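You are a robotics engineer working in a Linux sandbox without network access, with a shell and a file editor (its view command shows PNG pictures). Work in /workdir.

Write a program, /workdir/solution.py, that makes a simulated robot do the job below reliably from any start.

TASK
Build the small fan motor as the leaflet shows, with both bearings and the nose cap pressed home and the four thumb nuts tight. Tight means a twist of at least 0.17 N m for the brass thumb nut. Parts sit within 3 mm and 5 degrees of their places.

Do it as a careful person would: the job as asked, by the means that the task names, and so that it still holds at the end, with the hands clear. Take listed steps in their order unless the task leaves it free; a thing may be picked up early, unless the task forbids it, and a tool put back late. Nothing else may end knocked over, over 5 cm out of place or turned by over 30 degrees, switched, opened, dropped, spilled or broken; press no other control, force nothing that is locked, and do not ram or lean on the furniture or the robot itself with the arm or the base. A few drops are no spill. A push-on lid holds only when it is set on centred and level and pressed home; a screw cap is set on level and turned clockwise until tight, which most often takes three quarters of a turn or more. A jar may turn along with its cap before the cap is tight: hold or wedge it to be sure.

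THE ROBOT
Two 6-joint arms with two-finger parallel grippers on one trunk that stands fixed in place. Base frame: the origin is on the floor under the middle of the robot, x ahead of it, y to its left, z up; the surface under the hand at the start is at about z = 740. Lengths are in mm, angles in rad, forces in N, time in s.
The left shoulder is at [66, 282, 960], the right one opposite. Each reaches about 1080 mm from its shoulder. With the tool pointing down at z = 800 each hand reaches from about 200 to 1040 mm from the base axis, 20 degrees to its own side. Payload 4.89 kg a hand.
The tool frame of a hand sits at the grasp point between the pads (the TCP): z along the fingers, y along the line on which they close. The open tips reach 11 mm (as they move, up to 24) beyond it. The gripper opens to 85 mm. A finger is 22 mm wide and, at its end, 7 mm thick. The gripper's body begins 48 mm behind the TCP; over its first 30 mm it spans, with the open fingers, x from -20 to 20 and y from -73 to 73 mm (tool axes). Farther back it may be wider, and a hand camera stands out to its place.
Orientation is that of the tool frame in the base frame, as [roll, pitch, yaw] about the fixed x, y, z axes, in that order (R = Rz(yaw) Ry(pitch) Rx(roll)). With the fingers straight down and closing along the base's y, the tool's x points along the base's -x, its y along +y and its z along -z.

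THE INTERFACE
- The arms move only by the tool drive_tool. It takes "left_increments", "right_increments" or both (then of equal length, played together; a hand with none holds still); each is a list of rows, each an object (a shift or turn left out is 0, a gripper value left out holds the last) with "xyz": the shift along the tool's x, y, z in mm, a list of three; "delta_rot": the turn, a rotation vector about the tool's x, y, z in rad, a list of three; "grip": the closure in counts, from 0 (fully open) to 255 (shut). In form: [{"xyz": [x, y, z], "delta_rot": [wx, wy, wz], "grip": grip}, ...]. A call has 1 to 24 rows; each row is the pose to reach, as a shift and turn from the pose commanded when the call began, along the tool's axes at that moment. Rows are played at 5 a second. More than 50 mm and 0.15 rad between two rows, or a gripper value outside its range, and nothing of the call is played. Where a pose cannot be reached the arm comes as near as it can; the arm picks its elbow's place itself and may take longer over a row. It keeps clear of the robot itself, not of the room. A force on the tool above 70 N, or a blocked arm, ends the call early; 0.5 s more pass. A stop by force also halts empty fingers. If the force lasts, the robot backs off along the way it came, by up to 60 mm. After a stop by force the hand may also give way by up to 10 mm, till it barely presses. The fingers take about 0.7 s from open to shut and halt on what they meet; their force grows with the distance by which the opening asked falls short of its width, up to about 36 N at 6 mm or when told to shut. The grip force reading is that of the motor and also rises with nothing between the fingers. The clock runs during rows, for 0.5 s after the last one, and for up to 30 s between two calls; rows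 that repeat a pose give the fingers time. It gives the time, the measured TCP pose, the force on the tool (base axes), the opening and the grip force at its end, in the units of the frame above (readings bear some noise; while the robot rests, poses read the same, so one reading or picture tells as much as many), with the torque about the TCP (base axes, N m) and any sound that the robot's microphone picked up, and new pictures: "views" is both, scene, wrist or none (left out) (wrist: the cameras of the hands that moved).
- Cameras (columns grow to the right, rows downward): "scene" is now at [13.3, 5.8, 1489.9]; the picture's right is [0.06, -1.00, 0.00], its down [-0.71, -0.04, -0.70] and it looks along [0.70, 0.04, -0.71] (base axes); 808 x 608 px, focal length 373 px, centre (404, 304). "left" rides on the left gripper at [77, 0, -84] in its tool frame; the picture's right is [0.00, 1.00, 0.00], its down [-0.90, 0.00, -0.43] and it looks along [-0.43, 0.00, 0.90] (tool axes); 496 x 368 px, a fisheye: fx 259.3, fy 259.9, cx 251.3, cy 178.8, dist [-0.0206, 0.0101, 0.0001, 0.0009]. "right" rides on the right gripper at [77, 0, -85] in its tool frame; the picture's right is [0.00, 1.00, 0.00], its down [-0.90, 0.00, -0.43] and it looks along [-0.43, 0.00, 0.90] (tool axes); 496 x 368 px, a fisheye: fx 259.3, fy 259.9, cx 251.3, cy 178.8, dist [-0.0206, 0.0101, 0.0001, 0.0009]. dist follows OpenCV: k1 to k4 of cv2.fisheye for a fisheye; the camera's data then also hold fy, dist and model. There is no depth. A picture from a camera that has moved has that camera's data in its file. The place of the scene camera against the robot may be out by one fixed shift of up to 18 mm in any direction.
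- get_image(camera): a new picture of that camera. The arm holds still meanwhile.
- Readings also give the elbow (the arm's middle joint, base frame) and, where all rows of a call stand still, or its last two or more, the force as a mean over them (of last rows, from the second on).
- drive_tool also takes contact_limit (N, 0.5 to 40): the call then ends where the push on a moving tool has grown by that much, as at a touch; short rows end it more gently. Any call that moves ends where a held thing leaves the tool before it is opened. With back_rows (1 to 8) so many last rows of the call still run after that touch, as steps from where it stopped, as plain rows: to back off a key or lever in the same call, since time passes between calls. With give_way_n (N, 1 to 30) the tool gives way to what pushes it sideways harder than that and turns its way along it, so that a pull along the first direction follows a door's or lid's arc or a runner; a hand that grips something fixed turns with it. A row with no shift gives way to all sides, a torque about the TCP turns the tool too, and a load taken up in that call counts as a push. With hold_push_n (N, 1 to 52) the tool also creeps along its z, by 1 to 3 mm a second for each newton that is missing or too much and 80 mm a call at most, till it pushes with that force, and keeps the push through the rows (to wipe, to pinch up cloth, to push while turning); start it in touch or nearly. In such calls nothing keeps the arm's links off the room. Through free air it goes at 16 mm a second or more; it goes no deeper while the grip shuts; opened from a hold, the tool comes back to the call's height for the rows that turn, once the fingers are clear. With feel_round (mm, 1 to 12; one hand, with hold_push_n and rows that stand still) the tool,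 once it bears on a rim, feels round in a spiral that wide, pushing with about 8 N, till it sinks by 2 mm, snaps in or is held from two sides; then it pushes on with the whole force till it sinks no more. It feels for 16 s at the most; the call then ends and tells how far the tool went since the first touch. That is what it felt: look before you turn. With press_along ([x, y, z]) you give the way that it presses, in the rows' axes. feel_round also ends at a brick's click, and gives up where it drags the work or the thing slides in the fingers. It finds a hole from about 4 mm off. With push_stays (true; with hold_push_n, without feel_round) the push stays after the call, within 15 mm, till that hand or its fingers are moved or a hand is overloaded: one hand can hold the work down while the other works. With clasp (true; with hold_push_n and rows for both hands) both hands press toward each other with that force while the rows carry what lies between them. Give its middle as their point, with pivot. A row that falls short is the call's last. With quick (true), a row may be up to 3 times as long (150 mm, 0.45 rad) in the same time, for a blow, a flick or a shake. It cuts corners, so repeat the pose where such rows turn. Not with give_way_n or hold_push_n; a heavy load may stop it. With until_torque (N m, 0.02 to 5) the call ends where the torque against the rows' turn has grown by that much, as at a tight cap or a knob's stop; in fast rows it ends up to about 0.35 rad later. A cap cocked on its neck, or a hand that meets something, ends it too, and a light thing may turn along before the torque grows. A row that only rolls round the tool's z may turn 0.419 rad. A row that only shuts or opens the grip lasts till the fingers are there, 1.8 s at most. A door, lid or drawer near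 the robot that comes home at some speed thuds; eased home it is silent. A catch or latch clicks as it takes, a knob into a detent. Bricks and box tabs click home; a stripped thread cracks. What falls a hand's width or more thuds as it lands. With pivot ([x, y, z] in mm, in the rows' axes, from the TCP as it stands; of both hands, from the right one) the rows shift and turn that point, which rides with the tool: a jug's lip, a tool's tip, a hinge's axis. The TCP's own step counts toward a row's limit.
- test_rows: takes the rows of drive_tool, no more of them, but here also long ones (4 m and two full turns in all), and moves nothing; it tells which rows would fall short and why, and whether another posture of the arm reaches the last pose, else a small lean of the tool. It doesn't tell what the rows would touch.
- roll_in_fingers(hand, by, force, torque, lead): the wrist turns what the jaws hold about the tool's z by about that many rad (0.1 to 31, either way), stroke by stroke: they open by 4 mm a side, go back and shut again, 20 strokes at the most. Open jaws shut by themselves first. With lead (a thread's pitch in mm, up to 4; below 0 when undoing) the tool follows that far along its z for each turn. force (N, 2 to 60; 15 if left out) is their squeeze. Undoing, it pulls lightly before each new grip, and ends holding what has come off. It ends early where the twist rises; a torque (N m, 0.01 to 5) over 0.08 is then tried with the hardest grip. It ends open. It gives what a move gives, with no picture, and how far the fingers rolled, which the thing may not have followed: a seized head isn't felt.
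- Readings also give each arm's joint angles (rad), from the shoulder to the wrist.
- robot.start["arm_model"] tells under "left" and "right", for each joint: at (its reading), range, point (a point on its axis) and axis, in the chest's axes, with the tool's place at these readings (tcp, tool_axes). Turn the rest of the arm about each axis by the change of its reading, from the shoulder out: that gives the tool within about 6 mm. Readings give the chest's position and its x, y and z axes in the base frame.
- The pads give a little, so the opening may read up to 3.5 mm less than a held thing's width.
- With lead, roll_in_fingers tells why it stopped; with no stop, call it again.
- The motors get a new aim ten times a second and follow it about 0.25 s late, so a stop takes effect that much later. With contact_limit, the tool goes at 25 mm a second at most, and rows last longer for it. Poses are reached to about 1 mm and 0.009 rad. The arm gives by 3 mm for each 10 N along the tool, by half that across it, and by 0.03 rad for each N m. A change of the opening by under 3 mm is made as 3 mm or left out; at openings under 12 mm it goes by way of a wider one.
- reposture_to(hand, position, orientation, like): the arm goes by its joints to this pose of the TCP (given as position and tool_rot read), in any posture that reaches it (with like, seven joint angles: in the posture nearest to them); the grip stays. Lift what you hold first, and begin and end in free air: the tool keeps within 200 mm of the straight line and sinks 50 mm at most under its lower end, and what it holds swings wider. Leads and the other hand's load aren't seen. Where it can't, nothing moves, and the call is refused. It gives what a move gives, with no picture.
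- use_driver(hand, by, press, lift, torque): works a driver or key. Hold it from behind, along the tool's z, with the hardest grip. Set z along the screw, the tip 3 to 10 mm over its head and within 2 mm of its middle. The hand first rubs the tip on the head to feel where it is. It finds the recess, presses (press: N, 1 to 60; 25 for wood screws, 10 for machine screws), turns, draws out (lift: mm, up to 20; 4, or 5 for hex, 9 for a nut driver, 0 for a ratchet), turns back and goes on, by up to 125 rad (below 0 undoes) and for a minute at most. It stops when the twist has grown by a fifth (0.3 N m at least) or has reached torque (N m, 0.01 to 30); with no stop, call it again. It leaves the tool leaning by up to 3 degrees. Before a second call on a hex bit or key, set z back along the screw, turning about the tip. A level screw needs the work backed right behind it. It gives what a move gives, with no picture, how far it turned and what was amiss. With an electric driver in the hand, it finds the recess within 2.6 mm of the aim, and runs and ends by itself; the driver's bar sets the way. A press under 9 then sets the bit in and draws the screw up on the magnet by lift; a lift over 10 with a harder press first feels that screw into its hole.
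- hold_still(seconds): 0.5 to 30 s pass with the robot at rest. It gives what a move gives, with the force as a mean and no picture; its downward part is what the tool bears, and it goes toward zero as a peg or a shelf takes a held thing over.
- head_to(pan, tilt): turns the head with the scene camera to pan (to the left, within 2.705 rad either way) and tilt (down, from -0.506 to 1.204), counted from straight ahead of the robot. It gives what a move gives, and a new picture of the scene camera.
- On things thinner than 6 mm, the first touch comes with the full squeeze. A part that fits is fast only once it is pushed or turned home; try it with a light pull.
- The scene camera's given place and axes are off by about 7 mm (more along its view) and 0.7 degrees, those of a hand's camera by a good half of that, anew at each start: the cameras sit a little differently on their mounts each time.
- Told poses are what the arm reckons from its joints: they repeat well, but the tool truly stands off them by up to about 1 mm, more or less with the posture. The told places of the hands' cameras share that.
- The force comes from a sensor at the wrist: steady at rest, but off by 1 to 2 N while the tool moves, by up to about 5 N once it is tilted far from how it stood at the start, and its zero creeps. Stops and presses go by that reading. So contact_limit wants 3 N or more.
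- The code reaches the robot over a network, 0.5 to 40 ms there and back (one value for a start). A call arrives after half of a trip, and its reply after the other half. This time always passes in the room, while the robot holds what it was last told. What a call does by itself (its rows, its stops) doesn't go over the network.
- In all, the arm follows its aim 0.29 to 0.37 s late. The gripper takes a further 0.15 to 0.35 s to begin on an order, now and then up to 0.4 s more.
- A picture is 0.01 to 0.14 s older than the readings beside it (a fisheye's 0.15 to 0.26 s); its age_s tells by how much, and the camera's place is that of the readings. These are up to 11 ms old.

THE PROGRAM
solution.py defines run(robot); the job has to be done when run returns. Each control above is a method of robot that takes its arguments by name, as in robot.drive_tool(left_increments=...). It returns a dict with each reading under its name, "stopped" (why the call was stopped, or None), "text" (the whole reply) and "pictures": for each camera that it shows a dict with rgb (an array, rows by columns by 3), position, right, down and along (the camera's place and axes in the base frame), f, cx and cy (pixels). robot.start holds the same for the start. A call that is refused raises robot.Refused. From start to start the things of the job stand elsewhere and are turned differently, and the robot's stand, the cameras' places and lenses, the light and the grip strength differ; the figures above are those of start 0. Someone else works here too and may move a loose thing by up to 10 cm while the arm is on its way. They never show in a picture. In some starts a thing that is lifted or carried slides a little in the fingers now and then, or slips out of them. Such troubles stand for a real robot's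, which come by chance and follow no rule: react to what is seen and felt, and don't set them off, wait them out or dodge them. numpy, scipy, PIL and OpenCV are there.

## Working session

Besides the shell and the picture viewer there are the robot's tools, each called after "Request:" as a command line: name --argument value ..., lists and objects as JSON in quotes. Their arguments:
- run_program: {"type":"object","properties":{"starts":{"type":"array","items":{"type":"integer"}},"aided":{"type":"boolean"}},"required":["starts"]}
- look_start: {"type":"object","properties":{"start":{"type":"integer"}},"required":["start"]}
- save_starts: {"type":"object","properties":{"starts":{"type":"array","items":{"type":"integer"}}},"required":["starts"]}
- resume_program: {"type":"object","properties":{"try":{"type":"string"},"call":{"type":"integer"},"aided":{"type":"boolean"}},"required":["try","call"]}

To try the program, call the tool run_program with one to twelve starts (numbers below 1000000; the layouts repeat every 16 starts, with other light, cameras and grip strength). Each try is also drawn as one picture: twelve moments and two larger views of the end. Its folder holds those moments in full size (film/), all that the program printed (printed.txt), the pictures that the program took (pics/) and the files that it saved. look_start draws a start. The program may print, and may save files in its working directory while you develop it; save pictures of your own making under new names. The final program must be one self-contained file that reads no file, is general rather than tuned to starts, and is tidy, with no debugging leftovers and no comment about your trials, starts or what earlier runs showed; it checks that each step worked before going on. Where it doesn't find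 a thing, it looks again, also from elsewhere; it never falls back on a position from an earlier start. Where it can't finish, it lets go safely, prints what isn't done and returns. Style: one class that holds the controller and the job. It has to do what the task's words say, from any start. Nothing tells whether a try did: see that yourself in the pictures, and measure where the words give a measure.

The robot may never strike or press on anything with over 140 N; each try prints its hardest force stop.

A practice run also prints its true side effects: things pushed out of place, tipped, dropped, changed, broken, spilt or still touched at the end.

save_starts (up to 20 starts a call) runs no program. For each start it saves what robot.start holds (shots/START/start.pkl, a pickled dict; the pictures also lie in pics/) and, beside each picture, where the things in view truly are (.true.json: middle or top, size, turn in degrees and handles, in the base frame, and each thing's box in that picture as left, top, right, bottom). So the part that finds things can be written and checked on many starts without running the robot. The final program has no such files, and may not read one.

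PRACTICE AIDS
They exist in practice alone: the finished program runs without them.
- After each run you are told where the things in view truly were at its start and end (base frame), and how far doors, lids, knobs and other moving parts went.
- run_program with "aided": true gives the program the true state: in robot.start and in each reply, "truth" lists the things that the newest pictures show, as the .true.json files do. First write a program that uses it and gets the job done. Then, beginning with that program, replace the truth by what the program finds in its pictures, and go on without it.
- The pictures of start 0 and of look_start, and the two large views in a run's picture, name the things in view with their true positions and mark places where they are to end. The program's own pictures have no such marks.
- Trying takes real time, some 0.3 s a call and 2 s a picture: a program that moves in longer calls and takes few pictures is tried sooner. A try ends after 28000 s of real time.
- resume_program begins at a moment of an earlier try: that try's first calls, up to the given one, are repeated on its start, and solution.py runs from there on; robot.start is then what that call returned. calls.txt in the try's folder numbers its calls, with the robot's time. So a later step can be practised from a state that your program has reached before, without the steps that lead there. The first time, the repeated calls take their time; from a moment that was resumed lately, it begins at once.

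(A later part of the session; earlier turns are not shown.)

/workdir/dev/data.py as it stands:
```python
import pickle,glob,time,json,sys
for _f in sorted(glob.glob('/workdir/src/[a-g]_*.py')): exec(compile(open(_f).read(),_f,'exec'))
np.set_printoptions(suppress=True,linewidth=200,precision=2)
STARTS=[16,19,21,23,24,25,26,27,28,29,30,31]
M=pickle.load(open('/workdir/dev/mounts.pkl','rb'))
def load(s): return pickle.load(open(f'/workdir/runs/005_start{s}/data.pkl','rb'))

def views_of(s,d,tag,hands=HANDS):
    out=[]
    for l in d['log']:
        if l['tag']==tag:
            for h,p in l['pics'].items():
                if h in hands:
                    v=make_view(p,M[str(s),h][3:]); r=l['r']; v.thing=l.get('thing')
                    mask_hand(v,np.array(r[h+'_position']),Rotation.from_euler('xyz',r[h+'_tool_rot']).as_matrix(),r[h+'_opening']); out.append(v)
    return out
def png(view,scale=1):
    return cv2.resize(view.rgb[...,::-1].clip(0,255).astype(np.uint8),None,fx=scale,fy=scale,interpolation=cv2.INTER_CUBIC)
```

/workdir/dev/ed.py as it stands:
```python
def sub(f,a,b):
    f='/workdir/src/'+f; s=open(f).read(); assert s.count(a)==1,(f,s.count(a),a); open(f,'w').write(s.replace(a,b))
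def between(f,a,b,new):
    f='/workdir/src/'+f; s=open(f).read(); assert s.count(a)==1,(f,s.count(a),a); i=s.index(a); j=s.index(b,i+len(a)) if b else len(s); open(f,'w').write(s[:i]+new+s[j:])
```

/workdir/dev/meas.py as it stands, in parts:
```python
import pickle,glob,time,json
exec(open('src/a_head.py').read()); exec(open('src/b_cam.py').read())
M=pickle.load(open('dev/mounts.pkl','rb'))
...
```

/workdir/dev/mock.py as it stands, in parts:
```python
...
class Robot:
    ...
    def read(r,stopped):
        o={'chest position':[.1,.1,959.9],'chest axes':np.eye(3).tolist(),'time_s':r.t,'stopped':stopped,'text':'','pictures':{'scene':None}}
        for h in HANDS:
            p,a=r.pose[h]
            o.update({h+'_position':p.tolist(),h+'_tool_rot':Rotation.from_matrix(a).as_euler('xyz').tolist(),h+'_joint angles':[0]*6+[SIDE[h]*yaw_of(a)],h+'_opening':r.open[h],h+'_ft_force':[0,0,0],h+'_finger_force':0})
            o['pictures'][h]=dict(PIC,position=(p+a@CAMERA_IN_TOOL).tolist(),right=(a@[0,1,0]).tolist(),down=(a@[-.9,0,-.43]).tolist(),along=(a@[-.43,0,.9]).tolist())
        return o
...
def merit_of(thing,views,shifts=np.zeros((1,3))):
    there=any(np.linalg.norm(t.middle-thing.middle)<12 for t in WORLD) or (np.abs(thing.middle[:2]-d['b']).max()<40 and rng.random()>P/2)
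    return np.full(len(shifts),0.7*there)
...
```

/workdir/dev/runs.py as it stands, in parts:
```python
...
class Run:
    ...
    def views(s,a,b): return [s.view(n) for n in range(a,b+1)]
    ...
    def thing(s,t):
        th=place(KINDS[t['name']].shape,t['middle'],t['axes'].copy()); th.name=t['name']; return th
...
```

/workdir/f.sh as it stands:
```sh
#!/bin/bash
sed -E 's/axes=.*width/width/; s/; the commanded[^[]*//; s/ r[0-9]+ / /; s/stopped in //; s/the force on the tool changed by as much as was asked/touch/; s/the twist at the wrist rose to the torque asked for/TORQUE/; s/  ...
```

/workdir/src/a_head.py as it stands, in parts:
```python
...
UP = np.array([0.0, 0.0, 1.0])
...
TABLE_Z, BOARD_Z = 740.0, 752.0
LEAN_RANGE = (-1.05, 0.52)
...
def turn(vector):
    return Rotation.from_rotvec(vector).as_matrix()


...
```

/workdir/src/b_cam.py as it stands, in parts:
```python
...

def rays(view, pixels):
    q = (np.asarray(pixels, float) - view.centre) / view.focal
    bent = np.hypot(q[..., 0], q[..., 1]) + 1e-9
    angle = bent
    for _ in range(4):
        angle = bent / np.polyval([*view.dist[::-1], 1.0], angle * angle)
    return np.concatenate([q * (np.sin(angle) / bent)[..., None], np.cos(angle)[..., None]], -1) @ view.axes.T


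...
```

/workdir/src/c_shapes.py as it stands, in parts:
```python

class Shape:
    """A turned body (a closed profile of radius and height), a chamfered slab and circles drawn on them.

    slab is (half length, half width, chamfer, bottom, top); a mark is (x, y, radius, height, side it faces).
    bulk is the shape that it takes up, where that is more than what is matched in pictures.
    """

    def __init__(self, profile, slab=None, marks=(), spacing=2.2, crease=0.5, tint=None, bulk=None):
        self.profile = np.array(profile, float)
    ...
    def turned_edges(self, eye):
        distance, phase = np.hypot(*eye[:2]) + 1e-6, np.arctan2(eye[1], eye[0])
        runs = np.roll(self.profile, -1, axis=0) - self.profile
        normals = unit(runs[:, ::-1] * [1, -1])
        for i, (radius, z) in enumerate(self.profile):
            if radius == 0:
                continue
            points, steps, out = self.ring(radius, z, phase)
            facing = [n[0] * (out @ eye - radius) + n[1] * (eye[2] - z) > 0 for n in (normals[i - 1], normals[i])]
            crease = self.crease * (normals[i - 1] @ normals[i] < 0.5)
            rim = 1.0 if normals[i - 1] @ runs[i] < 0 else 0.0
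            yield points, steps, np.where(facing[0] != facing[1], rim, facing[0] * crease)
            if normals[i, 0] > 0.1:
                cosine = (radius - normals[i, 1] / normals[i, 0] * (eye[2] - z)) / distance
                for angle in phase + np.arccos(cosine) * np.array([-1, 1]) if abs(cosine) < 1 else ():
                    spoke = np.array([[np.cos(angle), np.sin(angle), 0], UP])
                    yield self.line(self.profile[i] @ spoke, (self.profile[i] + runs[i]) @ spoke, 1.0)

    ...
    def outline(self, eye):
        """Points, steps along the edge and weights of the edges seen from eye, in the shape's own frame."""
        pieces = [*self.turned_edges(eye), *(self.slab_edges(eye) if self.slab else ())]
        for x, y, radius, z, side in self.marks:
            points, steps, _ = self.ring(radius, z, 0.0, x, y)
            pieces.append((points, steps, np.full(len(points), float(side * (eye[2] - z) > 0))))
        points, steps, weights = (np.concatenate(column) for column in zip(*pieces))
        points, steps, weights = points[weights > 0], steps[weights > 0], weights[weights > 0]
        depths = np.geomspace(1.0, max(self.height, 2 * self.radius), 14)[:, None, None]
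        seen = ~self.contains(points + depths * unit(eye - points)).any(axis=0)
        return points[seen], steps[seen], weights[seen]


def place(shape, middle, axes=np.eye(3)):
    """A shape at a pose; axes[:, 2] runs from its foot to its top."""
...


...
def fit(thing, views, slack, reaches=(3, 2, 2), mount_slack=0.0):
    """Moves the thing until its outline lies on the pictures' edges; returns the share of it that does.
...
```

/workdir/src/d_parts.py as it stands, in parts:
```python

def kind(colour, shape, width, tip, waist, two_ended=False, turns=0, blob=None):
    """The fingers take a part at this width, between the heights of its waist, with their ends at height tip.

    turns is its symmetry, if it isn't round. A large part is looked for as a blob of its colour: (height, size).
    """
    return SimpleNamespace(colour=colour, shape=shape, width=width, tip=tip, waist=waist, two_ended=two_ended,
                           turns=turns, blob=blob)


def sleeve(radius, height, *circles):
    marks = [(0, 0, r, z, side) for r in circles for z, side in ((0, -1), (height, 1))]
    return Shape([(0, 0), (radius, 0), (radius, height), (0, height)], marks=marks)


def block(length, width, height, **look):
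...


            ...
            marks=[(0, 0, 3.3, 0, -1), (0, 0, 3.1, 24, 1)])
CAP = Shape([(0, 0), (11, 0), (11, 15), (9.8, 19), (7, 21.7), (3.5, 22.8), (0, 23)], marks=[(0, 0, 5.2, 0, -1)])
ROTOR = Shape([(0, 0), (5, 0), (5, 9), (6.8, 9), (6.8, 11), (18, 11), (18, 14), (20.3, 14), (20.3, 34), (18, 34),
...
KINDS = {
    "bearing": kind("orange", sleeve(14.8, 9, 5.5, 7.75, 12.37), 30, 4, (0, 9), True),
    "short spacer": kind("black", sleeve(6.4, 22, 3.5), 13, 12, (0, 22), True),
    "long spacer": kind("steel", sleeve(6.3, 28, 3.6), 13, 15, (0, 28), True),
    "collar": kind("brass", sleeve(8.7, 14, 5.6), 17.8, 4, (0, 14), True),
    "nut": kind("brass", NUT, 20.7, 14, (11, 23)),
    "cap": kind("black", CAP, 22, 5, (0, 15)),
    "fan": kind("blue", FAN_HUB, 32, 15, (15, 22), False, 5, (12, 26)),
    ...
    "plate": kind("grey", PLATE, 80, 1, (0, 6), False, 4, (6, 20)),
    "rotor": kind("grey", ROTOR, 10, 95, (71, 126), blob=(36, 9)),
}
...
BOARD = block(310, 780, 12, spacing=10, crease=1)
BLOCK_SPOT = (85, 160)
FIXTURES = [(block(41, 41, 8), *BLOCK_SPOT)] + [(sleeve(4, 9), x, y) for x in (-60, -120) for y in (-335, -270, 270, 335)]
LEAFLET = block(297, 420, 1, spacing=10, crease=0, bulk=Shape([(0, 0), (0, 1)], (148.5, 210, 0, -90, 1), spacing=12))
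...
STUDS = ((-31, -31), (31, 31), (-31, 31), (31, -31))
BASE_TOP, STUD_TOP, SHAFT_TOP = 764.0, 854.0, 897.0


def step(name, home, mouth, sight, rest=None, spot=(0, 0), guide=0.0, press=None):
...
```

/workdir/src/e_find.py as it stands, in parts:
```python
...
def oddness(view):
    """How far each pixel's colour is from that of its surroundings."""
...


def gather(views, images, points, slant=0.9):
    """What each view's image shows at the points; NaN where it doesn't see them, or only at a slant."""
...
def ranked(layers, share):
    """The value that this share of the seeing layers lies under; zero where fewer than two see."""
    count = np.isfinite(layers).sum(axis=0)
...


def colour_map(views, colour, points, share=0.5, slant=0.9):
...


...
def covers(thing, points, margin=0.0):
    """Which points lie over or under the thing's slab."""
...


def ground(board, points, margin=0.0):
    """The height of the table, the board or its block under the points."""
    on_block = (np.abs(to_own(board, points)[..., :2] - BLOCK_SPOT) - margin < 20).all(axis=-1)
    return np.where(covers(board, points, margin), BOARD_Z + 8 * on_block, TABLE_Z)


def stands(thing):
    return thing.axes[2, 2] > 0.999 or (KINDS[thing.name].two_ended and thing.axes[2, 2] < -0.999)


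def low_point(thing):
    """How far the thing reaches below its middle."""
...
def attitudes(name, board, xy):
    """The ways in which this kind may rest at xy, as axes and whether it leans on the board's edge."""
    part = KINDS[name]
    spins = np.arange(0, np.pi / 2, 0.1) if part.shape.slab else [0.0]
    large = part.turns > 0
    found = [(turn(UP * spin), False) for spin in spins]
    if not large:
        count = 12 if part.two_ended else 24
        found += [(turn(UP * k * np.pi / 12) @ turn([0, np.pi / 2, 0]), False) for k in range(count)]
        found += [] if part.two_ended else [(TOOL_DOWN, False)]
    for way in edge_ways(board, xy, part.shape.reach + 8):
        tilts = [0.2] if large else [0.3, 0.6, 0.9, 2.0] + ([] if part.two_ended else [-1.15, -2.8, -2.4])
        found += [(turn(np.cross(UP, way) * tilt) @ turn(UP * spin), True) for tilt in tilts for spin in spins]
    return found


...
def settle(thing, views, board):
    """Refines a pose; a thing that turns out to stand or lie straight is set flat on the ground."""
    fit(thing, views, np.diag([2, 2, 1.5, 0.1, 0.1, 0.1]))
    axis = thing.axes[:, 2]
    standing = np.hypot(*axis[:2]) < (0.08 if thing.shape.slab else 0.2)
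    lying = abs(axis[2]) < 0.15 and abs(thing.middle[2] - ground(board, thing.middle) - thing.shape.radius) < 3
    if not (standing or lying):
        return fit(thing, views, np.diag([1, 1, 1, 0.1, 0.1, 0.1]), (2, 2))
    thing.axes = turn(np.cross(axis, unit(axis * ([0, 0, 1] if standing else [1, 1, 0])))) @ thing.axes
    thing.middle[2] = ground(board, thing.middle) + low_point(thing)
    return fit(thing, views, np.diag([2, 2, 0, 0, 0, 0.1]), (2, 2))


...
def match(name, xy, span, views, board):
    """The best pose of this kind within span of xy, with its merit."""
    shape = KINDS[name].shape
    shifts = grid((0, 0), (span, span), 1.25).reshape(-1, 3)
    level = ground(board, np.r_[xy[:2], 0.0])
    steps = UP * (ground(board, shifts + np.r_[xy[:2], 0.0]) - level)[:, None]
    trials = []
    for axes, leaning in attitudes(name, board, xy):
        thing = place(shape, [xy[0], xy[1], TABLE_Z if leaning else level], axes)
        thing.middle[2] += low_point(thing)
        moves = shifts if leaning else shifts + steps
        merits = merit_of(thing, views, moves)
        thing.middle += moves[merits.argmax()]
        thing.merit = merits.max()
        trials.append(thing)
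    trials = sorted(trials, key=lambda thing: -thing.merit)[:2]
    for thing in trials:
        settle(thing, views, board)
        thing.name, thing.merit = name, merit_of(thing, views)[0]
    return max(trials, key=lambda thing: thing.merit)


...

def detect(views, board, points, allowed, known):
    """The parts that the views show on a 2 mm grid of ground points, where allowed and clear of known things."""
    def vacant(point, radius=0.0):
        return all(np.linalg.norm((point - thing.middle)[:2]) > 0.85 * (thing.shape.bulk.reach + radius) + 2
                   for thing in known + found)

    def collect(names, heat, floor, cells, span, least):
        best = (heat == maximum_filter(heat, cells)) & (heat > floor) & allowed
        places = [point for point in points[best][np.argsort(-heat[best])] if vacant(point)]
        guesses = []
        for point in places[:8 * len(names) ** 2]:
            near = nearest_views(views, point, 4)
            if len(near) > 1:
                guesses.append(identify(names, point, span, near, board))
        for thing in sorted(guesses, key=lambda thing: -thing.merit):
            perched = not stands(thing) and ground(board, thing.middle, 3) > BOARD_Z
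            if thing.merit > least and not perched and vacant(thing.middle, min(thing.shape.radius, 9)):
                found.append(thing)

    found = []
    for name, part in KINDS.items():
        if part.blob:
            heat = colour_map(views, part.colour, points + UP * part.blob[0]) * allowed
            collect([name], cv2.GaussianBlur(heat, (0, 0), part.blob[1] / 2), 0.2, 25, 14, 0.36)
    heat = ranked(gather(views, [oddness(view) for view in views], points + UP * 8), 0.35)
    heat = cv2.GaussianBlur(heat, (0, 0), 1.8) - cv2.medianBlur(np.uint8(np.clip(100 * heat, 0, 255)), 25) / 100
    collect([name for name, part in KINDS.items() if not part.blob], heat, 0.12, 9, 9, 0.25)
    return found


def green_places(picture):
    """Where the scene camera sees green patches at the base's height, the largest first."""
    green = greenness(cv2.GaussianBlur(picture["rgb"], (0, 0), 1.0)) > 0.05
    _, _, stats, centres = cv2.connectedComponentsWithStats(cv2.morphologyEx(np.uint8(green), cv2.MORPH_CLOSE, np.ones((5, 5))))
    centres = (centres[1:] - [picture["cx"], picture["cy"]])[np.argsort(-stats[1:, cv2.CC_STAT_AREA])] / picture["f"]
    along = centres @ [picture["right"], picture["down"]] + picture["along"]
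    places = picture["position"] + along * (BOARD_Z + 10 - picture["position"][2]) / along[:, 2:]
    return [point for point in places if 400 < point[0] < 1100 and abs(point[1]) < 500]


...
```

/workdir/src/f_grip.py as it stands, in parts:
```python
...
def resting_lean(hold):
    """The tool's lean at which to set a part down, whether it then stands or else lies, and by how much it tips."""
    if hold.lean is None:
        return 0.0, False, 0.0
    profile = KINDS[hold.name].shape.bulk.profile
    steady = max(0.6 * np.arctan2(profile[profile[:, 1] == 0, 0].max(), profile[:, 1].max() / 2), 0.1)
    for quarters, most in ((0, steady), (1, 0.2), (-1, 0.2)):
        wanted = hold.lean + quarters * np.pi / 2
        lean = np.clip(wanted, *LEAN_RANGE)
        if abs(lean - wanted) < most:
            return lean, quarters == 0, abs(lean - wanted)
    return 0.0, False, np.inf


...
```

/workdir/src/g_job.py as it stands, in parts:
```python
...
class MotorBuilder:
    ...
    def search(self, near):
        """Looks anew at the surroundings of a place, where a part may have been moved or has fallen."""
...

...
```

View /workdir/m0.png

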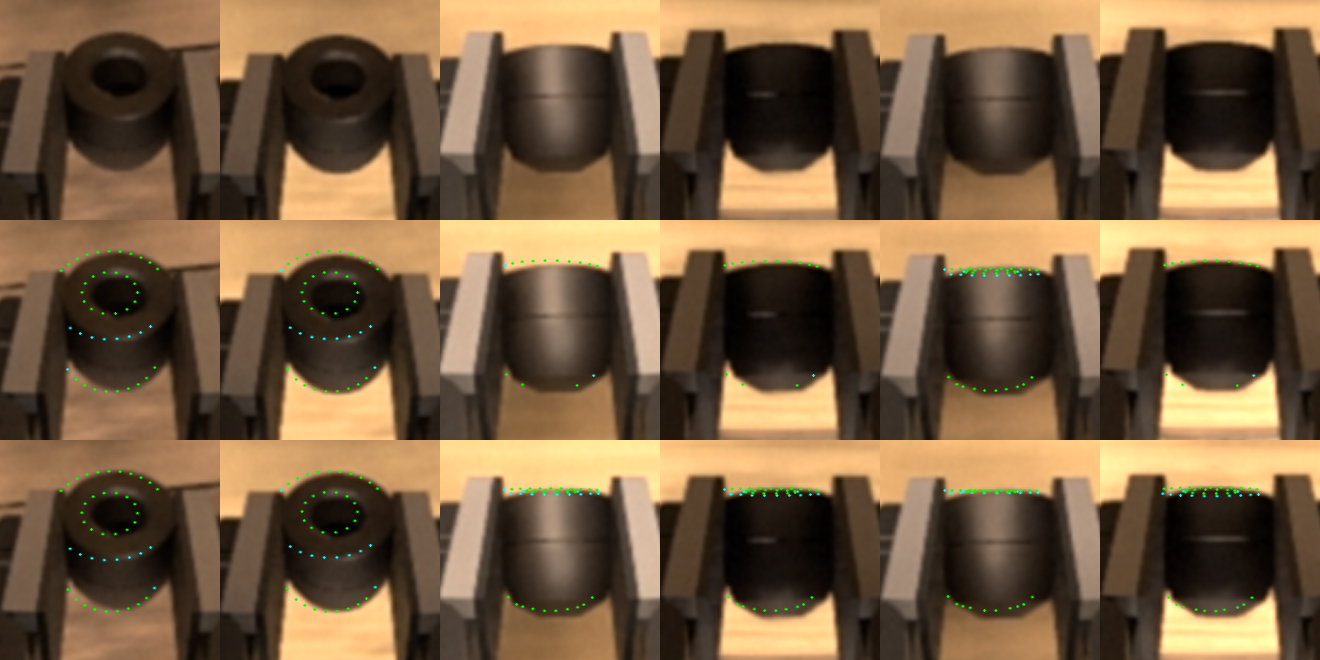

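```bash
cd /workdir/dev; cat > e9.py <<'E'
from ed import *
sub('c_shapes.py','''            facing = [n[0] * (out @ eye - radius) + n[1] * (eye[2] - z) > 0 for n in (normals[i - 1], normals[i])]
            crease = self.crease * (normals[i - 1] @ normals[i] < 0.5)
            rim = 1.0 if normals[i - 1] @ runs[i] < 0 else 0.0
            yield points, steps, np.where(facing[0] != facing[1], rim, facing[0] * crease)
''','''            facing = [n[0] * (out @ eye - radius) + n[1] * (eye[2] - z) for n in (normals[i - 1], normals[i])]
            crease = self.crease * (normals[i - 1] @ normals[i] < 0.5) * openness(np.minimum(*facing), eye)
            rim = 1.0 if normals[i - 1] @ runs[i] < 0 else 0.0
            yield points, steps, np.where(facing[0] * facing[1] < 0, rim, crease)
''')
sub('c_shapes.py','''np.full(len(points), float(side * (eye[2] - z) > 0))))''','''np.full(len(points), openness(side * (eye[2] - z), eye))))''')
sub('c_shapes.py','''class Shape:''','''def openness(height, eye):
    """From 0 for a face seen edge-on to 1 for one in clear view; height is that of the eye over the face."""
    return np.clip(3.5 * height / np.linalg.norm(eye), 0, 1)


class Shape:''')
E
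python3 e9.py
cat > v3.py <<'E'
from runs import *
from scipy.optimize import minimize
sets=[]
for run in ('013_start32','013_start33','013_start37','013_start44','013_start45','013_start42','013_start40'):
    r=Run(run); seen=set()
    for t in r.T:
        if t['name']=='cap' and t['tag']=='examine' and t['n']-1 not in seen:
            seen.add(t['n']); 
            if len(seen)<3: sets.append((r.thing(t),r.views(t['n']-1,t['n'])))
print(len(sets))
def shape(p):
    r,z0,h,e=p
    a=np.array([0.35,0.7,1.05,1.35])
    return Shape([(0,0),(r,0),(r,z0)]+[(r*np.cos(k)**e,z0+(h-z0)*np.sin(k)**e) for k in a]+[(0,h)],marks=[(0,0,5.2,0,-1)])
def score(sh):
    out=[]
    for th,V in sets:
        t=place(sh,th.middle,th.axes); fit(t,V,np.diag([1,1,1,.03,.03,.03]),(2,2)); out.append(merit_of(t,V)[0])
    return np.array(out)
print(score(CAP),score(CAP).mean())
for p in ((11,12,23,1),(11,12,23,.85),(10.7,12,23,1),(10.7,12,22.5,1),(10.7,12,23.5,1),(10.7,10,23,1),(10.7,14,23,1),(10.5,12,23,1)):
    s=score(shape(p)); print(p,s,s.mean().round(3))
E
python3 v3.py
```

```text
11
[0.58 0.68 0.75 0.57 0.75 0.64 0.74 0.53 0.74 0.73 0.6 ] 0.664075529687583
(11, 12, 23, 1) [0.6  0.68 0.76 0.62 0.76 0.66 0.75 0.55 0.75 0.73 0.62] 0.68
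(11, 12, 23, 0.85) [0.6  0.68 0.75 0.62 0.75 0.65 0.74 0.55 0.74 0.74 0.62] 0.677
(10.7, 12, 23, 1) [0.62 0.68 0.75 0.63 0.76 0.66 0.75 0.56 0.75 0.73 0.63] 0.684
(10.7, 12, 22.5, 1) [0.61 0.67 0.75 0.63 0.76 0.66 0.75 0.56 0.75 0.73 0.63] 0.683
(10.7, 12, 23.5, 1) [0.62 0.68 0.75 0.63 0.75 0.67 0.75 0.56 0.74 0.74 0.63] 0.682
(10.7, 10, 23, 1) [0.6  0.66 0.74 0.61 0.75 0.65 0.73 0.55 0.74 0.72 0.59] 0.667
(10.7, 14, 23, 1) [0.61 0.69 0.76 0.63 0.77 0.68 0.76 0.57 0.76 0.75 0.64] 0.691
(10.5, 12, 23, 1) [0.61 0.68 0.75 0.62 0.75 0.66 0.74 0.55 0.74 0.72 0.61] 0.674
```

```bash
cd /workdir; sed -n '/^c29[0-9]/,$p' runs/013_start39/log.txt | grep -vE "carried|SOUND|at part" | ./f.sh 160 | head -95
```

```text
c290 v133 t803 hold nut [-0.14  0.    0.17] 0.00 0.44
c290 v133 t803 base [ 0.43 -0.18  0.  ] 1.36 0.95
c292 v133 t807 mouth nut [ 678.8 -100.   870.8]  [ 0.18 -1.27 -0.  ] 0.26
c294 v133 t810 STOP row 8 (right hand): touch[ 678.3 -101.8  879.2] (0.00 0.10 1.60) 20.80
c294 v133 t810 lowered 842.00 842 (0.00 0.10 1.60)
c297 v133 t876 roll 18.33 7 [ 678.8 -101.4  877.2] 2.64 None
c298 v133 t946 roll 13.49 6 [ 674.1 -105.8  874.4] 2.64 None
c299 v133 t1012 roll 5.78 7 [ 680.1 -102.6  876.8] -1.09 TORQUE
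c300 v134 t1014 confirm nut [ 679.  -101.2  848. ]  0.61
c300 v134 t1014 === STEP 14 nut
c303 v136 t1024 examine nut [ 699.7 -450.8  764. ] tilt 0 m 0.73 [true [ 0.3 -0.2 -0. ] t0] [ 0.15 -0.1   0.  ] (0.63 0.63)
c303 v136 t1024 plan right True [ 699.67 -450.75  789.76] -0.00 -0.00 38.70 (20.00 8.21 1.73) -9.02
c304 v137 t1028 examine nut [ 699.6 -450.8  764. ] tilt 0 m 0.77 [true [ 0.4 -0.2 -0. ] t0] [-0.1  -0.07 -0.  ] (0.63 0.63 0.64)
c304 v137 t1028 plan right True [ 699.57 -450.83  789.76] -0.00 -0.00 38.70 (20.00 8.21 1.73) -9.02
c307 v137 t1034 held name=nut middle=[-0.49 -0.   26.4 ] width=20.70 lean=-0.00 twist=0.00 20.80 33.70
c309 v138 t1036 hold nut [-0.15  0.    0.16] 0.00 0.46
c310 v139 t1040 hold nut [-0.03  0.    0.21] 0.01 0.48
c310 v139 t1040 base [ 1.46 -2.05  0.  ] -14.36 0.65
c312 v139 t1044 mouth nut [743.2 -41.4 870.8] [true [0.8 0.4 0.2] t0] [-0.34 -0.41 -0.  ] 0.26
c314 v139 t1048 STOP row 8 (right hand): touch[742.9 -42.6 880.1] (0.10 0.10 1.80) 20.80
c314 v139 t1048 lowered 841.70 842 (0.10 0.10 1.80)
c317 v139 t1114 roll 18.33 7 [743.6 -42.8 877.8] 2.69 None
c318 v139 t1199 roll 12.57 6 [747.1 -45.2 878.6] -0.47 it has come off its thread and is still held
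c319 v139 t1235 roll 6.30 5 [749.1 -42.8 877.8] 0.16 TORQUE
c320 v140 t1237 confirm nut [742.9 -41.8 848. ] [true [ 7.1 -0.2  0. ] t0] 0.17
c320 v140 t1237 LOOK AGAIN
c322 v142 t1246 base [ 0.37 -0.38  0.  ] -2.47 0.54
c322 v142 t1246 confirm nut [743.2 -42.1 848. ] [true [6.8 0.1 0. ] t0] 0.09
c322 v142 t1246 confirm nut [743.2 -42.1 848. ] [true [6.8 0.1 0. ] t0] 0.08
c326 v146 t1256 === STEP 15 nut
c328 v148 t1268 examine nut [ 701.7 -356.8  764. ] tilt 0 m 0.74  [ 0.23  0.25 -0.  ] (0.66 0.62)
c328 v148 t1268 plan right True [ 701.72 -356.76  789.76] -0.00 -0.00 38.70 (20.00 8.21 1.71) -7.14
c329 v149 t1272 examine nut [ 701.7 -356.8  764. ] tilt 0 m 0.78  [-0.02 -0.01 -0.  ] (0.66 0.62 0.65)
c329 v149 t1272 plan right True [ 701.7  -356.77  789.76] -0.00 -0.00 38.70 (20.00 8.21 1.71) -7.14
c332 v149 t1278 held name=nut middle=[ 0.35 -0.   25.8 ] width=20.70 lean=-0.00 twist=0.00 20.80 34.00
c334 v150 t1280 hold nut [-0.44  0.   -0.03] 0.00 0.50
c335 v151 t1284 hold nut [0.08 0.   0.03] 0.00 0.41
c335 v151 t1284 base [-0.32 -0.37  0.  ] -4.10 0.50
c337 v151 t1288 mouth nut [681.7 -41.  870.8]  [-0.58 -0.15 -0.  ] -0.26
c339 v151 t1290 STOP row 6 (right hand): touch[681.2 -41.5 888. ] (-0.20 0.30 1.30) 20.80
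c339 v151 t1290 lowered 850.20 842 (-0.20 0.30 1.30)
c341 v151 t1293 STOP row 3 (right hand): touch[681.  -41.7 887.9] (-0.40 0.60 1.20) 20.80
c341 v151 t1293 lowered 850.10 842 (-0.40 0.60 1.20)
c342 v151 t1297 STOP row 5 (right hand): it sank and bears again, or is held from two sides[677.9 -43.4 875.2] (-0.20 -0.40 2.30) 20.30
c342 v151 t1297 FELT [677.66 -43.35 837.4 ] (first touch: [-2.9, -1.8, -12.8])
c343 v151 t1298 lowered 837.40 842 (-0.20 -0.30 1.10)
c346 v151 t1304 roll 0.00 0 [681.5 -40.9 879.8] 0.64 the jaws are shut, and hold nothing
c347 v151 t1306 roll 0.00 0 [681.5 -40.9 879.9] 0.64 the jaws are shut, and hold nothing
c348 v151 t1308 roll 0.00 0 [681.5 -40.9 879.8] 0.64 the jaws are shut, and hold nothing
c349 v151 t1310 roll 0.00 0 [681.5 -40.9 879.8] 0.64 the jaws are shut, and hold nothing
c350 v151 t1313 roll 0.00 0 [681.5 -40.9 879.8] 0.64 the jaws are shut, and hold nothing
c351 v151 t1315 roll 0.00 0 [681.5 -40.9 879.8] 0.64 the jaws are shut, and hold nothing
c352 v151 t1317 roll 0.00 0 [681.5 -40.9 879.8] 0.64 the jaws are shut, and hold nothing
c353 v152 t1319 confirm nut [681.1 -41.2 848. ]  0.25
c353 v152 t1319 LOOK AGAIN
c355 v154 t1327 base [0.18 0.06 0.  ] 0.27 0.48
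c355 v154 t1327 confirm nut [681.2 -41.2 848. ]  0.11
c355 v154 t1327 confirm nut [681.2 -41.2 848. ]  0.00
c359 v158 t1337 found nut [595.  -37.6 762.1] tilt 90 m 0.48 
c359 v158 t1337 SETBACK the nut has not stayed in its place
c359 v158 t1337 === STEP 15 nut
c364 v161 t1363 examine collar [ 890.5 -221.9  747. ] tilt 0 m 0.41  [ 2.92  0.38 -8.23] (0.25 0.32 0.44)
c364 v161 t1363 SETBACK what looked like a nut is a collar
c364 v161 t1363 === STEP 15 nut
c368 v164 t1381 examine nut [595.3 -37.6 762.1] tilt 90 m 0.60  [ 0.28 -0.07  0.  ] (0.46 0.47 0.61)
c368 v164 t1381 plan right False [600.29 -37.77 784.36] -0.02 -0.00 38.70 (20.00 12.22 1.66) 199.28
c369 v165 t1386 examine nut [595.2 -37.6 762.1] tilt 90 m 0.64  [-0.05  0.09 -0.  ] (0.46 0.47 0.61 0.60)
c369 v165 t1386 plan right False [600.24 -37.63 784.36] -0.02 -0.00 38.70 (20.00 12.22 1.66) 199.27
c372 v165 t1393 held name=nut middle=[ 4.99 -0.   22.22] width=20.70 lean=1.57 twist=0.00 20.30 34.20
c374 v166 t1395 hold nut [0.16 0.   0.29] 0.02 0.50
c374 v166 t1395 put down [595.01 -39.7  752.  ] 0 -0.00 False
c375 v167 t1398 hold nut [0.06 0.   0.18] 0.01 0.49
c376 v167 t1401 STOP row 12 (right hand): touch[599.9 -40.  784. ] (0.00 0.10 1.60) 20.30
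c376 v167 t1401 down nut [594.8 -40.  761.8] tilt 90 m 0.00  [-0.17 -0.3  -0.3 ]
c378 v167 t1404 === STEP 15 nut
c382 v170 t1421 examine nut [594.7 -39.6 762.1] tilt 90 m 0.59  [-0.05  0.37 -0.02] (0.46 0.45 0.59)
c382 v170 t1421 plan right False [599.75 -39.59 784.36] -0.00 -0.00 38.70 (20.00 12.22 1.66) 199.21
c383 v171 t1426 examine nut [594.7 -39.6 762.1] tilt 90 m 0.63  [-0.1   0.02  0.  ] (0.46 0.45 0.59 0.61)
c383 v171 t1426 plan right False [599.65 -39.58 784.36] -0.00 -0.00 38.70 (20.00 12.22 1.66) 199.21
c386 v171 t1433 held name=nut middle=[ 5.15 -0.   22.3 ] width=20.70 lean=1.57 twist=0.00 20.30 33.80
c388 v172 t1435 hold nut [-0.01  0.    0.4 ] 0.02 0.48
c388 v172 t1435 put down [595.01 -39.7  752.  ] 0 -0.00 False
c389 v173 t1438 hold nut [0.08 0.   0.28] 0.02 0.49
c390 v173 t1441 STOP row 12 (right hand): touch[600.  -39.5 784.4] (-0.10 0.50 1.40) 20.30
c390 v173 t1441 down nut [594.9 -39.5 762.1] tilt 90 m 0.00  [-0.16  0.2   0.  ]
c392 v173 t1444 === STEP 15 nut
c396 v176 t1461 examine nut [595.1 -39.1 762.1] tilt 90 m 0.61  [ 0.2   0.32 -0.  ] (0.48 0.47 0.60)
c396 v176 t1461 plan right False [600.05 -39.15 784.36] -0.00 -0.00 38.70 (20.00 12.22 1.66) 199.22
c397 v177 t1466 examine nut [595.1 -39.2 762.1] tilt 90 m 0.64  [ 0.02 -0.05 -0.  ] (0.48 0.47 0.60 0.58)
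c397 v177 t1466 plan right False [600.07 -39.19 784.36] -0.00 -0.00 38.70 (20.00 12.22 1.66) 199.22
c400 v177 t1474 held name=nut middle=[ 4.86  0.   22.31] width=20.70 lean=1.57 twist=0.00 20.30 34.10
c402 v178 t1476 hold nut [ 0.24 -0.    0.35] 0.01 0.50
c402 v178 t1476 put down [595.01 -39.7  752.  ] 0 -0.00 False
c403 v179 t1479 hold nut [ 0.2  -0.    0.33] 0.01 0.49
c404 v179 t1482 STOP row 12 (right hand): touch[600.3 -39.5 784.3] (-0.40 0.70 1.20) 20.30
```

```bash
cd /workdir; for s in 012_start6 012_start14 013_start32 013_start33 013_start35 013_start37 013_start39 013_start40 013_start42 013_start43 013_start44 013_start45 013_start47; do echo "== $s"; python3 - $s <<'E'
import re,sys,numpy as np
L=open(f'/workdir/runs/{sys.argv[1]}/log.txt').read().split('\n'); p0=None; out=''
for l in L:
    if 'mouth nut' in l:
        if out: print(out)
        out=''; p0=None
    m=re.search(r' roll (\S+) (\d+) \[(.*?)\] (\S+) (.*)',l)
    if m:
        p=np.array(m[3].split(),float)
        if p0 is None: p0=p; out+=f'{p[0]:.0f},{p[1]:.0f} '
        out+=f'| {m[1]}/{m[2]} z{p[2]:.1f} d{np.hypot(*(p-p0)[:2]):.1f} w{m[4]} {m[5][:9] if m[5]!="None" else ""} '
print(out)
E
done 2>&1 | cut -c1-200
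```

```text
== 012_start6
579,48 | 18.15/7 z878.1 d0.0 w2.72  | 15.71/6 z876.1 d0.9 w2.71  | 3.68/4 z875.9 d1.1 w0.40 the twist 
641,111 | 17.98/7 z878.6 d0.0 w2.57  | 15.71/6 z876.5 d0.5 w2.57  | 3.49/4 z876.3 d0.9 w0.24 the twist 
578,110 | 17.45/7 z878.4 d0.0 w2.61  | 15.71/6 z875.7 d0.3 w2.61  | 4.38/4 z876.1 d0.3 w-0.12 the twist 
641,48 | 17.63/7 z877.5 d0.0 w2.68  | 15.71/6 z877.1 d1.2 w2.67  | 3.94/4 z877.0 d0.2 w-0.27 the twist 
== 012_start14
779,-1 | 18.33/7 z878.0 d0.0 w2.72  | 15.71/6 z876.2 d0.4 w2.71  | 3.47/4 z877.8 d0.1 w0.37 the twist 
841,62 | 18.85/7 z878.0 d0.0 w-2.59  | 15.71/6 z875.6 d0.2 w-2.59  | 2.20/3 z874.7 d0.5 w-1.54 the twist 
778,60 | 17.63/7 z877.4 d0.0 w2.60  | 12.57/5 z879.1 d2.1 w2.70  | 7.50/5 z878.7 d1.2 w-0.21 the twist 
841,-0 | 17.80/7 z877.2 d0.0 w2.69  | 15.71/6 z877.1 d0.8 w2.68  | 3.93/5 z876.6 d0.1 w-1.56 the twist 
== 013_start32
780,-1 | 18.33/7 z877.3 d0.0 w2.71  | 15.71/6 z875.2 d0.9 w2.71  | 3.51/4 z875.2 d1.2 w0.34 the twist 
841,62 | 18.85/7 z877.1 d0.0 w-2.61  | 15.71/6 z875.0 d0.7 w-2.60  | 2.22/3 z874.6 d0.1 w-1.50 the twist 
779,61 | 17.63/7 z878.4 d0.0 w2.61  | 15.71/6 z877.6 d0.6 w2.62  | 3.94/4 z877.7 d0.4 w-0.03 the twist 
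842,-1 | 17.80/7 z877.2 d0.0 w2.69  | 15.71/6 z876.4 d0.5 w2.70  | 3.94/4 z876.7 d0.4 w-0.39 the twist 
== 013_start33
629,-51 | 18.33/7 z878.5 d0.0 w2.72  | 15.71/6 z876.3 d0.4 w2.72  | 3.42/4 z876.1 d0.4 w2.31 the twist 
691,10 | 18.15/7 z877.7 d0.0 w2.61  | 15.71/6 z875.3 d1.1 w2.60  | 3.51/4 z874.9 d0.7 w0.26 the twist 
629,11 | 17.63/7 z878.4 d0.0 w2.65  | 15.71/6 z877.3 d0.5 w2.64  | 3.96/4 z877.4 d0.4 w-0.40 the twist 
691,-51 | 17.80/7 z878.1 d0.0 w2.70  | 15.71/6 z878.0 d0.9 w2.69  | 3.96/4 z877.4 d0.1 w-0.39 the twist 
== 013_start35
629,-2 | 18.15/7 z878.2 d0.0 w2.62  | 15.71/6 z876.1 d0.5 w2.62  | 3.56/4 z875.9 d0.0 w0.22 the twist 
691,60 | 18.15/7 z877.1 d0.0 w2.67  | 15.71/6 z875.0 d1.6 w2.67  | 3.54/4 z877.9 d0.3 w0.27 the twist 
628,61 | 18.50/7 z877.6 d0.0 w-2.70  | 15.71/6 z876.7 d0.3 w-2.69  | 3.18/4 z876.6 d0.2 w0.10 the twist 
691,-2 | 17.63/7 z877.6 d0.0 w2.58  | 15.71/6 z875.7 d0.3 w2.59  | 4.00/4 z875.7 d1.1 w-0.34 the twist 
== 013_start37
679,-151 | 18.33/7 z878.1 d0.0 w2.55  | 15.71/6 z876.6 d0.6 w2.56  | 3.49/4 z876.5 d0.6 w0.04 the twist 
742,-89 | 18.33/7 z878.4 d0.0 w2.62  | 15.71/6 z877.7 d0.7 w2.63  | 3.49/4 z877.5 d0.7 w0.21 the twist 
680,-88 | 17.80/7 z878.0 d0.0 w2.64  | 15.71/6 z877.6 d0.7 w2.64  | 3.94/4 z877.5 d0.7 w-0.27 the twist 
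741,-150 | 17.98/7 z877.3 d0.0 w2.71  | 15.71/6 z877.0 d0.4 w2.71  | 3.93/4 z877.2 d0.2 w-0.43 the twist 
== 013_start39
679,-101 | 18.33/7 z877.2 d0.0 w2.64  | 13.49/6 z874.4 d6.4 w2.64  | 5.78/7 z876.8 d1.8 w-1.09 the twist 
744,-43 | 18.33/7 z877.8 d0.0 w2.69  | 12.57/6 z878.6 d4.2 w-0.47 it has co | 6.30/5 z877.8 d5.5 w0.16 the twist 
682,-41 | 0.00/0 z879.8 d0.0 w0.64 the jaws  | 0.00/0 z879.9 d0.0 w0.64 the jaws  | 0.00/0 z879.8 d0.0 w0.64 the jaws  | 0.00/0 z879.8 d0.0 w0.64 the jaws  | 0.00/0 z879.8 d0.0 w0.64 the jaws  | 0.00/
== 013_start40
627,-53 | 18.15/7 z878.4 d0.0 w2.55  | 15.71/6 z876.6 d0.7 w2.55  | 3.70/4 z876.1 d0.6 w0.30 the twist 
689,8 | 18.15/7 z878.0 d0.0 w2.60  | 15.71/6 z876.4 d0.4 w2.59  | 3.51/4 z875.4 d0.8 w0.30 the twist 
627,8 | 17.63/7 z877.3 d0.0 w2.63  | 8.38/5 z875.0 d5.5 w2.53 the twist 
682,-52 | 17.63/7 z878.4 d0.0 w2.59  | 15.71/6 z876.9 d0.5 w2.58  | 4.42/4 z876.6 d0.2 w-0.16 the twist 
== 013_start42
680,-152 | 18.33/7 z878.0 d0.0 w2.58  | 15.71/6 z875.8 d0.4 w2.58  | 2.44/4 z875.6 d0.5 w1.84 the twist 
743,-90 | 18.33/7 z876.7 d0.0 w2.64  | 15.71/6 z875.6 d0.4 w2.65  | 3.54/4 z875.7 d0.4 w0.07 the twist 
679,-90 | 17.80/7 z878.2 d0.0 w2.66  | 15.71/6 z878.0 d1.2 w2.66  | 4.00/4 z876.8 d0.8 w-0.28 the twist 
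741,-152 | 17.80/7 z878.9 d0.0 w2.56  | 15.71/6 z877.1 d0.4 w2.57  | 4.00/4 z877.6 d0.8 w-0.35 the twist 
== 013_start43
579,-1 | 18.15/7 z877.0 d0.0 w2.66  | 15.71/6 z877.5 d0.1 w2.68  | 3.53/4 z877.7 d0.3 w0.24 the twist 
641,60 | 18.15/7 z878.2 d0.0 w2.69  | 15.71/6 z877.1 d0.2 w2.68  | 3.98/4 z877.5 d0.6 w0.66 the twist 
578,61 | 17.45/7 z877.8 d0.0 w2.57  | 15.71/6 z875.7 d0.2 w2.57  | 4.42/4 z876.1 d0.3 w-0.17 the twist 
== 013_start44
779,-2 | 18.33/7 z878.1 d0.0 w2.71  | 15.71/6 z876.4 d0.5 w2.71  | 3.47/4 z878.2 d0.5 w0.34 the twist 
841,61 | 18.85/7 z877.2 d0.0 w-2.60  | 15.71/6 z875.0 d0.2 w-2.58  | 2.39/4 z874.8 d2.5 w-1.38 the twist 
780,61 | 17.63/7 z877.8 d0.0 w2.59  | 15.71/6 z877.3 d0.4 w2.59  | 4.31/4 z877.1 d2.7 w1.04 the twist 
836,-0 | 17.63/7 z878.3 d0.0 w2.56  | 15.71/6 z876.7 d0.2 w2.56  | 8.73/9 z876.6 d0.2 w-1.47 the twist 
== 013_start45
629,-51 | 18.15/7 z878.0 d0.0 w2.56  | 15.71/6 z876.0 d0.6 w2.57  | 3.58/4 z875.8 d0.9 w0.14 the twist 
691,11 | 18.15/7 z877.7 d0.0 w2.61  | 15.71/6 z878.1 d0.2 w2.60  | 3.58/4 z877.1 d0.7 w0.39 the twist 
629,12 | 17.63/7 z878.0 d0.0 w2.65  | 15.71/6 z876.6 d0.9 w2.65  | 4.47/4 z877.5 d1.6 w-0.14 the twist 
690,-51 | 17.80/7 z877.9 d0.0 w2.71  | 15.71/6 z877.7 d0.4 w2.72  | 7.84/8 z878.6 d0.1 w-1.56 the twist 
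== 013_start47
729,-150 | 18.33/7 z878.1 d0.0 w2.55  | 15.88/6 z876.2 d0.4 w2.72  | 3.16/4 z876.6 d0.3 w-0.14 the twist 
790,-88 | 18.33/7 z878.6 d0.0 w2.61  | 15.71/6 z876.5 d0.5 w2.60  | 3.49/4 z876.2 d0.4 w0.26 the twist 
729,-87 | 17.80/7 z877.7 d0.0 w2.64  | 15.71/6 z877.1 d0.9 w2.63  | 3.93/4 z877.3 d0.4 w-0.47 the twist 
790,-150 | 17.98/7 z876.4 d0.0 w2.71  | 15.71/6 z874.8 d0.7 w2.71  | 3.93/5 z876.1 d0.3 w-1.53 the twist 
```

```bash
cd /workdir/dev; cp -r ../src /tmp/src_013; cat > e10.py <<'E'
from ed import *
# parts
sub('d_parts.py','''CAP = Shape([(0, 0), (11, 0), (11, 15), (9.8, 19), (7, 21.7), (3.5, 22.8), (0, 23)], marks=[(0, 0, 5.2, 0, -1)])''',
'''CAP = Shape([(0, 0), (10.8, 0), (10.8, 13.5), (10.1, 16.8), (8.3, 19.6), (5.4, 21.7), (2.4, 22.8), (0, 23)],
            marks=[(0, 0, 5.2, 0, -1)])''')
between('d_parts.py','def kind(','def sleeve(','''def kind(colour, shape, width, tip, waist, two_ended=False, turns=0, blob=None, heart=None, rests=(),
         leans=LEAN_RANGE):
    """The fingers take a part at this width, between the heights of its waist, with their ends at height tip.

    turns is its symmetry, if it isn't round. A large part is looked for as a blob of its colour: (height, size).
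    heart is the height of its bulkiest piece. rests are the tilts at which it may lie on a flat top, each with the
    number of directions to try, and leans those of the tool at which it can be set down.
    """
    return SimpleNamespace(colour=colour, shape=shape, width=width, tip=tip, waist=waist, two_ended=two_ended,
                           turns=turns, blob=blob, heart=heart or shape.height / 2, leans=leans,
                           rests=rests or ([] if turns else [(np.pi / 2, 24)]))


''')
sub('d_parts.py','''(6.4, 22, 3.5), 13, 12,''','''(6.4, 22, 3.5), 13, 9,''')
sub('d_parts.py','''NUT, 20.7, 14, (11, 23)),''','''NUT, 20.7, 14, (11, 23), rests=[(np.pi / 2, 24), (np.pi, 1)]),''')
sub('d_parts.py','''CAP, 22, 5, (0, 15)),''','''CAP, 22, 5, (0, 15), rests=[(np.pi / 2, 24), (2.1, 12), (2.57, 12), (np.pi, 1)]),''')
sub('d_parts.py','''(71, 126), blob=(36, 9)),''','''(71, 126), blob=(36, 9), heart=24, rests=[(1.65, 72)], leans=(-1.3, 1.0)),''')
sub('d_parts.py','''BLOCK_SPOT = (85, 160)
FIXTURES = [(block(41, 41, 8), *BLOCK_SPOT)] +''','''FIXTURES = [(block(41, 41, 8), 85, 160)] +''')
sub('d_parts.py','''BASE_TOP, STUD_TOP, SHAFT_TOP = 764.0, 854.0, 897.0
''','''BASE_TOP, STUD_TOP, SHAFT_TOP = 764.0, 854.0, 897.0
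PITCH, STROKE = 1.0, 2.1
''')
# finding
between('e_find.py','def ground(','def stands(','''def ground(board, points, margin=0.0):
    """The height of the table, the board or a slab that lies on it under the points."""
    level = np.where(covers(board, points, margin), BOARD_Z, TABLE_Z)
    for slab in board.slabs:
        level = np.where(covers(slab, points, margin), BOARD_Z + slab.shape.height, level)
    return level


''')
between('e_find.py','''    large = part.turns > 0
''','''    for way in edge_ways''','''    for tilt, count in part.rests:
        yaws = np.arange(count // (1 + part.two_ended)) * 2 * np.pi / count
        found += [(turn(UP * yaw) @ turn([0, tilt, 0]), False) for yaw in yaws]
''')
sub('e_find.py','''        tilts = [0.2] if large else''','''        tilts = [0.2] if part.blob else''')
sub('e_find.py','''    fit(thing, views, np.diag([2, 2, 1.5, 0.1, 0.1, 0.1]))
    axis = thing.axes[:, 2]
''','''    long = thing.shape.height * np.hypot(*thing.axes[:2, 2]) > 60
    fit(thing, views, np.diag([2, 2, 1.5, 0.1, 0.1, 0.1]), (7, 5) * bool(long) + (3, 2, 2))
    axis = thing.axes[:, 2]
''')
sub('e_find.py','''    """The best pose of this kind within span of xy, with its merit."""
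    shape = KINDS[name].shape
''','''    """The best pose of this kind with its heart within span of xy, and its merit."""
    shape, heart = KINDS[name].shape, KINDS[name].heart
''')
sub('e_find.py','''        thing.middle[2] += low_point(thing)
        moves =''','''        thing.middle += np.r_[axes[:2, 2] * (shape.height / 2 - heart), low_point(thing)]
        moves =''')
between('e_find.py','def detect(','''    def collect(''','''def gap_to(thing, point):
    """How far a point lies from the thing's axis, seen from above."""
    half = max(thing.shape.height - thing.shape.bulk.reach, 0) / 2
    along = np.clip((point - thing.middle) @ thing.axes[:, 2], -half, half)
    return np.linalg.norm((point - thing.middle - along * thing.axes[:, 2])[:2])


def detect(kinds, views, board, points, allowed, known):
    """Parts of these kinds that the views show on a 2 mm grid of ground points, clear of known things."""
    def vacant(point, radius=0.0):
        return all(gap_to(thing, point) > 0.85 * (thing.shape.bulk.reach + radius) + 2 for thing in known + found)

''')
sub('e_find.py','''        for point in places[:8 * len(names) ** 2]:''','''        for point in places[:8 if KINDS[names[0]].blob else 200]:''')
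between('e_find.py','''        for thing in sorted(guesses''','''def green_places''','''        for thing in sorted(guesses, key=lambda thing: -thing.merit):
            perched = not stands(thing) and covers(board.slabs[0], thing.middle, 3)
            if thing.merit > least + 0.15 * perched and vacant(thing.middle, min(thing.shape.radius, 9)):
                found.append(thing)

    found, small = [], [name for name in kinds if not KINDS[name].blob]
    for name in kinds:
        if name not in small:
            height, size = KINDS[name].blob
            heat = colour_map(views, KINDS[name].colour, points + UP * height) * allowed
            collect([name], cv2.GaussianBlur(heat, (0, 0), size / 2), 0.2, 25, 14, 0.36)
    heat = ranked(gather(views, [oddness(view) for view in views], points + UP * 8), 0.35)
    heat = cv2.GaussianBlur(heat, (0, 0), 1.8) - cv2.medianBlur(np.uint8(np.clip(100 * heat, 0, 255)), 25) / 100
    collect(small, heat, 0.12, 9, 9, 0.25)
    return found


''')
sub('f_grip.py','''        lean = np.clip(wanted, *LEAN_RANGE)
''','''        lean = np.clip(wanted, *(LEAN_RANGE if quarters else KINDS[hold.name].leans))
''')
between('b_cam.py','\n\ndef rays(',None,'')
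E
python3 e10.py; tail -5 ../src/b_cam.py; head -3 ../src/c_shapes.py; grep -n "rays\|on_level" ../src/*.py | head
```

```text
    """Bilinear look-up at pixels of any shape (..., 2); zero outside the picture."""
    flat = pixels.reshape(-1, 2).astype(np.float32)
    grid = np.pad(flat, ((0, -len(flat) % 512), (0, 0))).reshape(-1, 512, 2)
    values = cv2.remap(image, grid, None, cv2.INTER_LINEAR).reshape(-1, *image.shape[2:])
    return values[:len(flat)].reshape(pixels.shape[:-1] + image.shape[2:])


def openness(height, eye):
```

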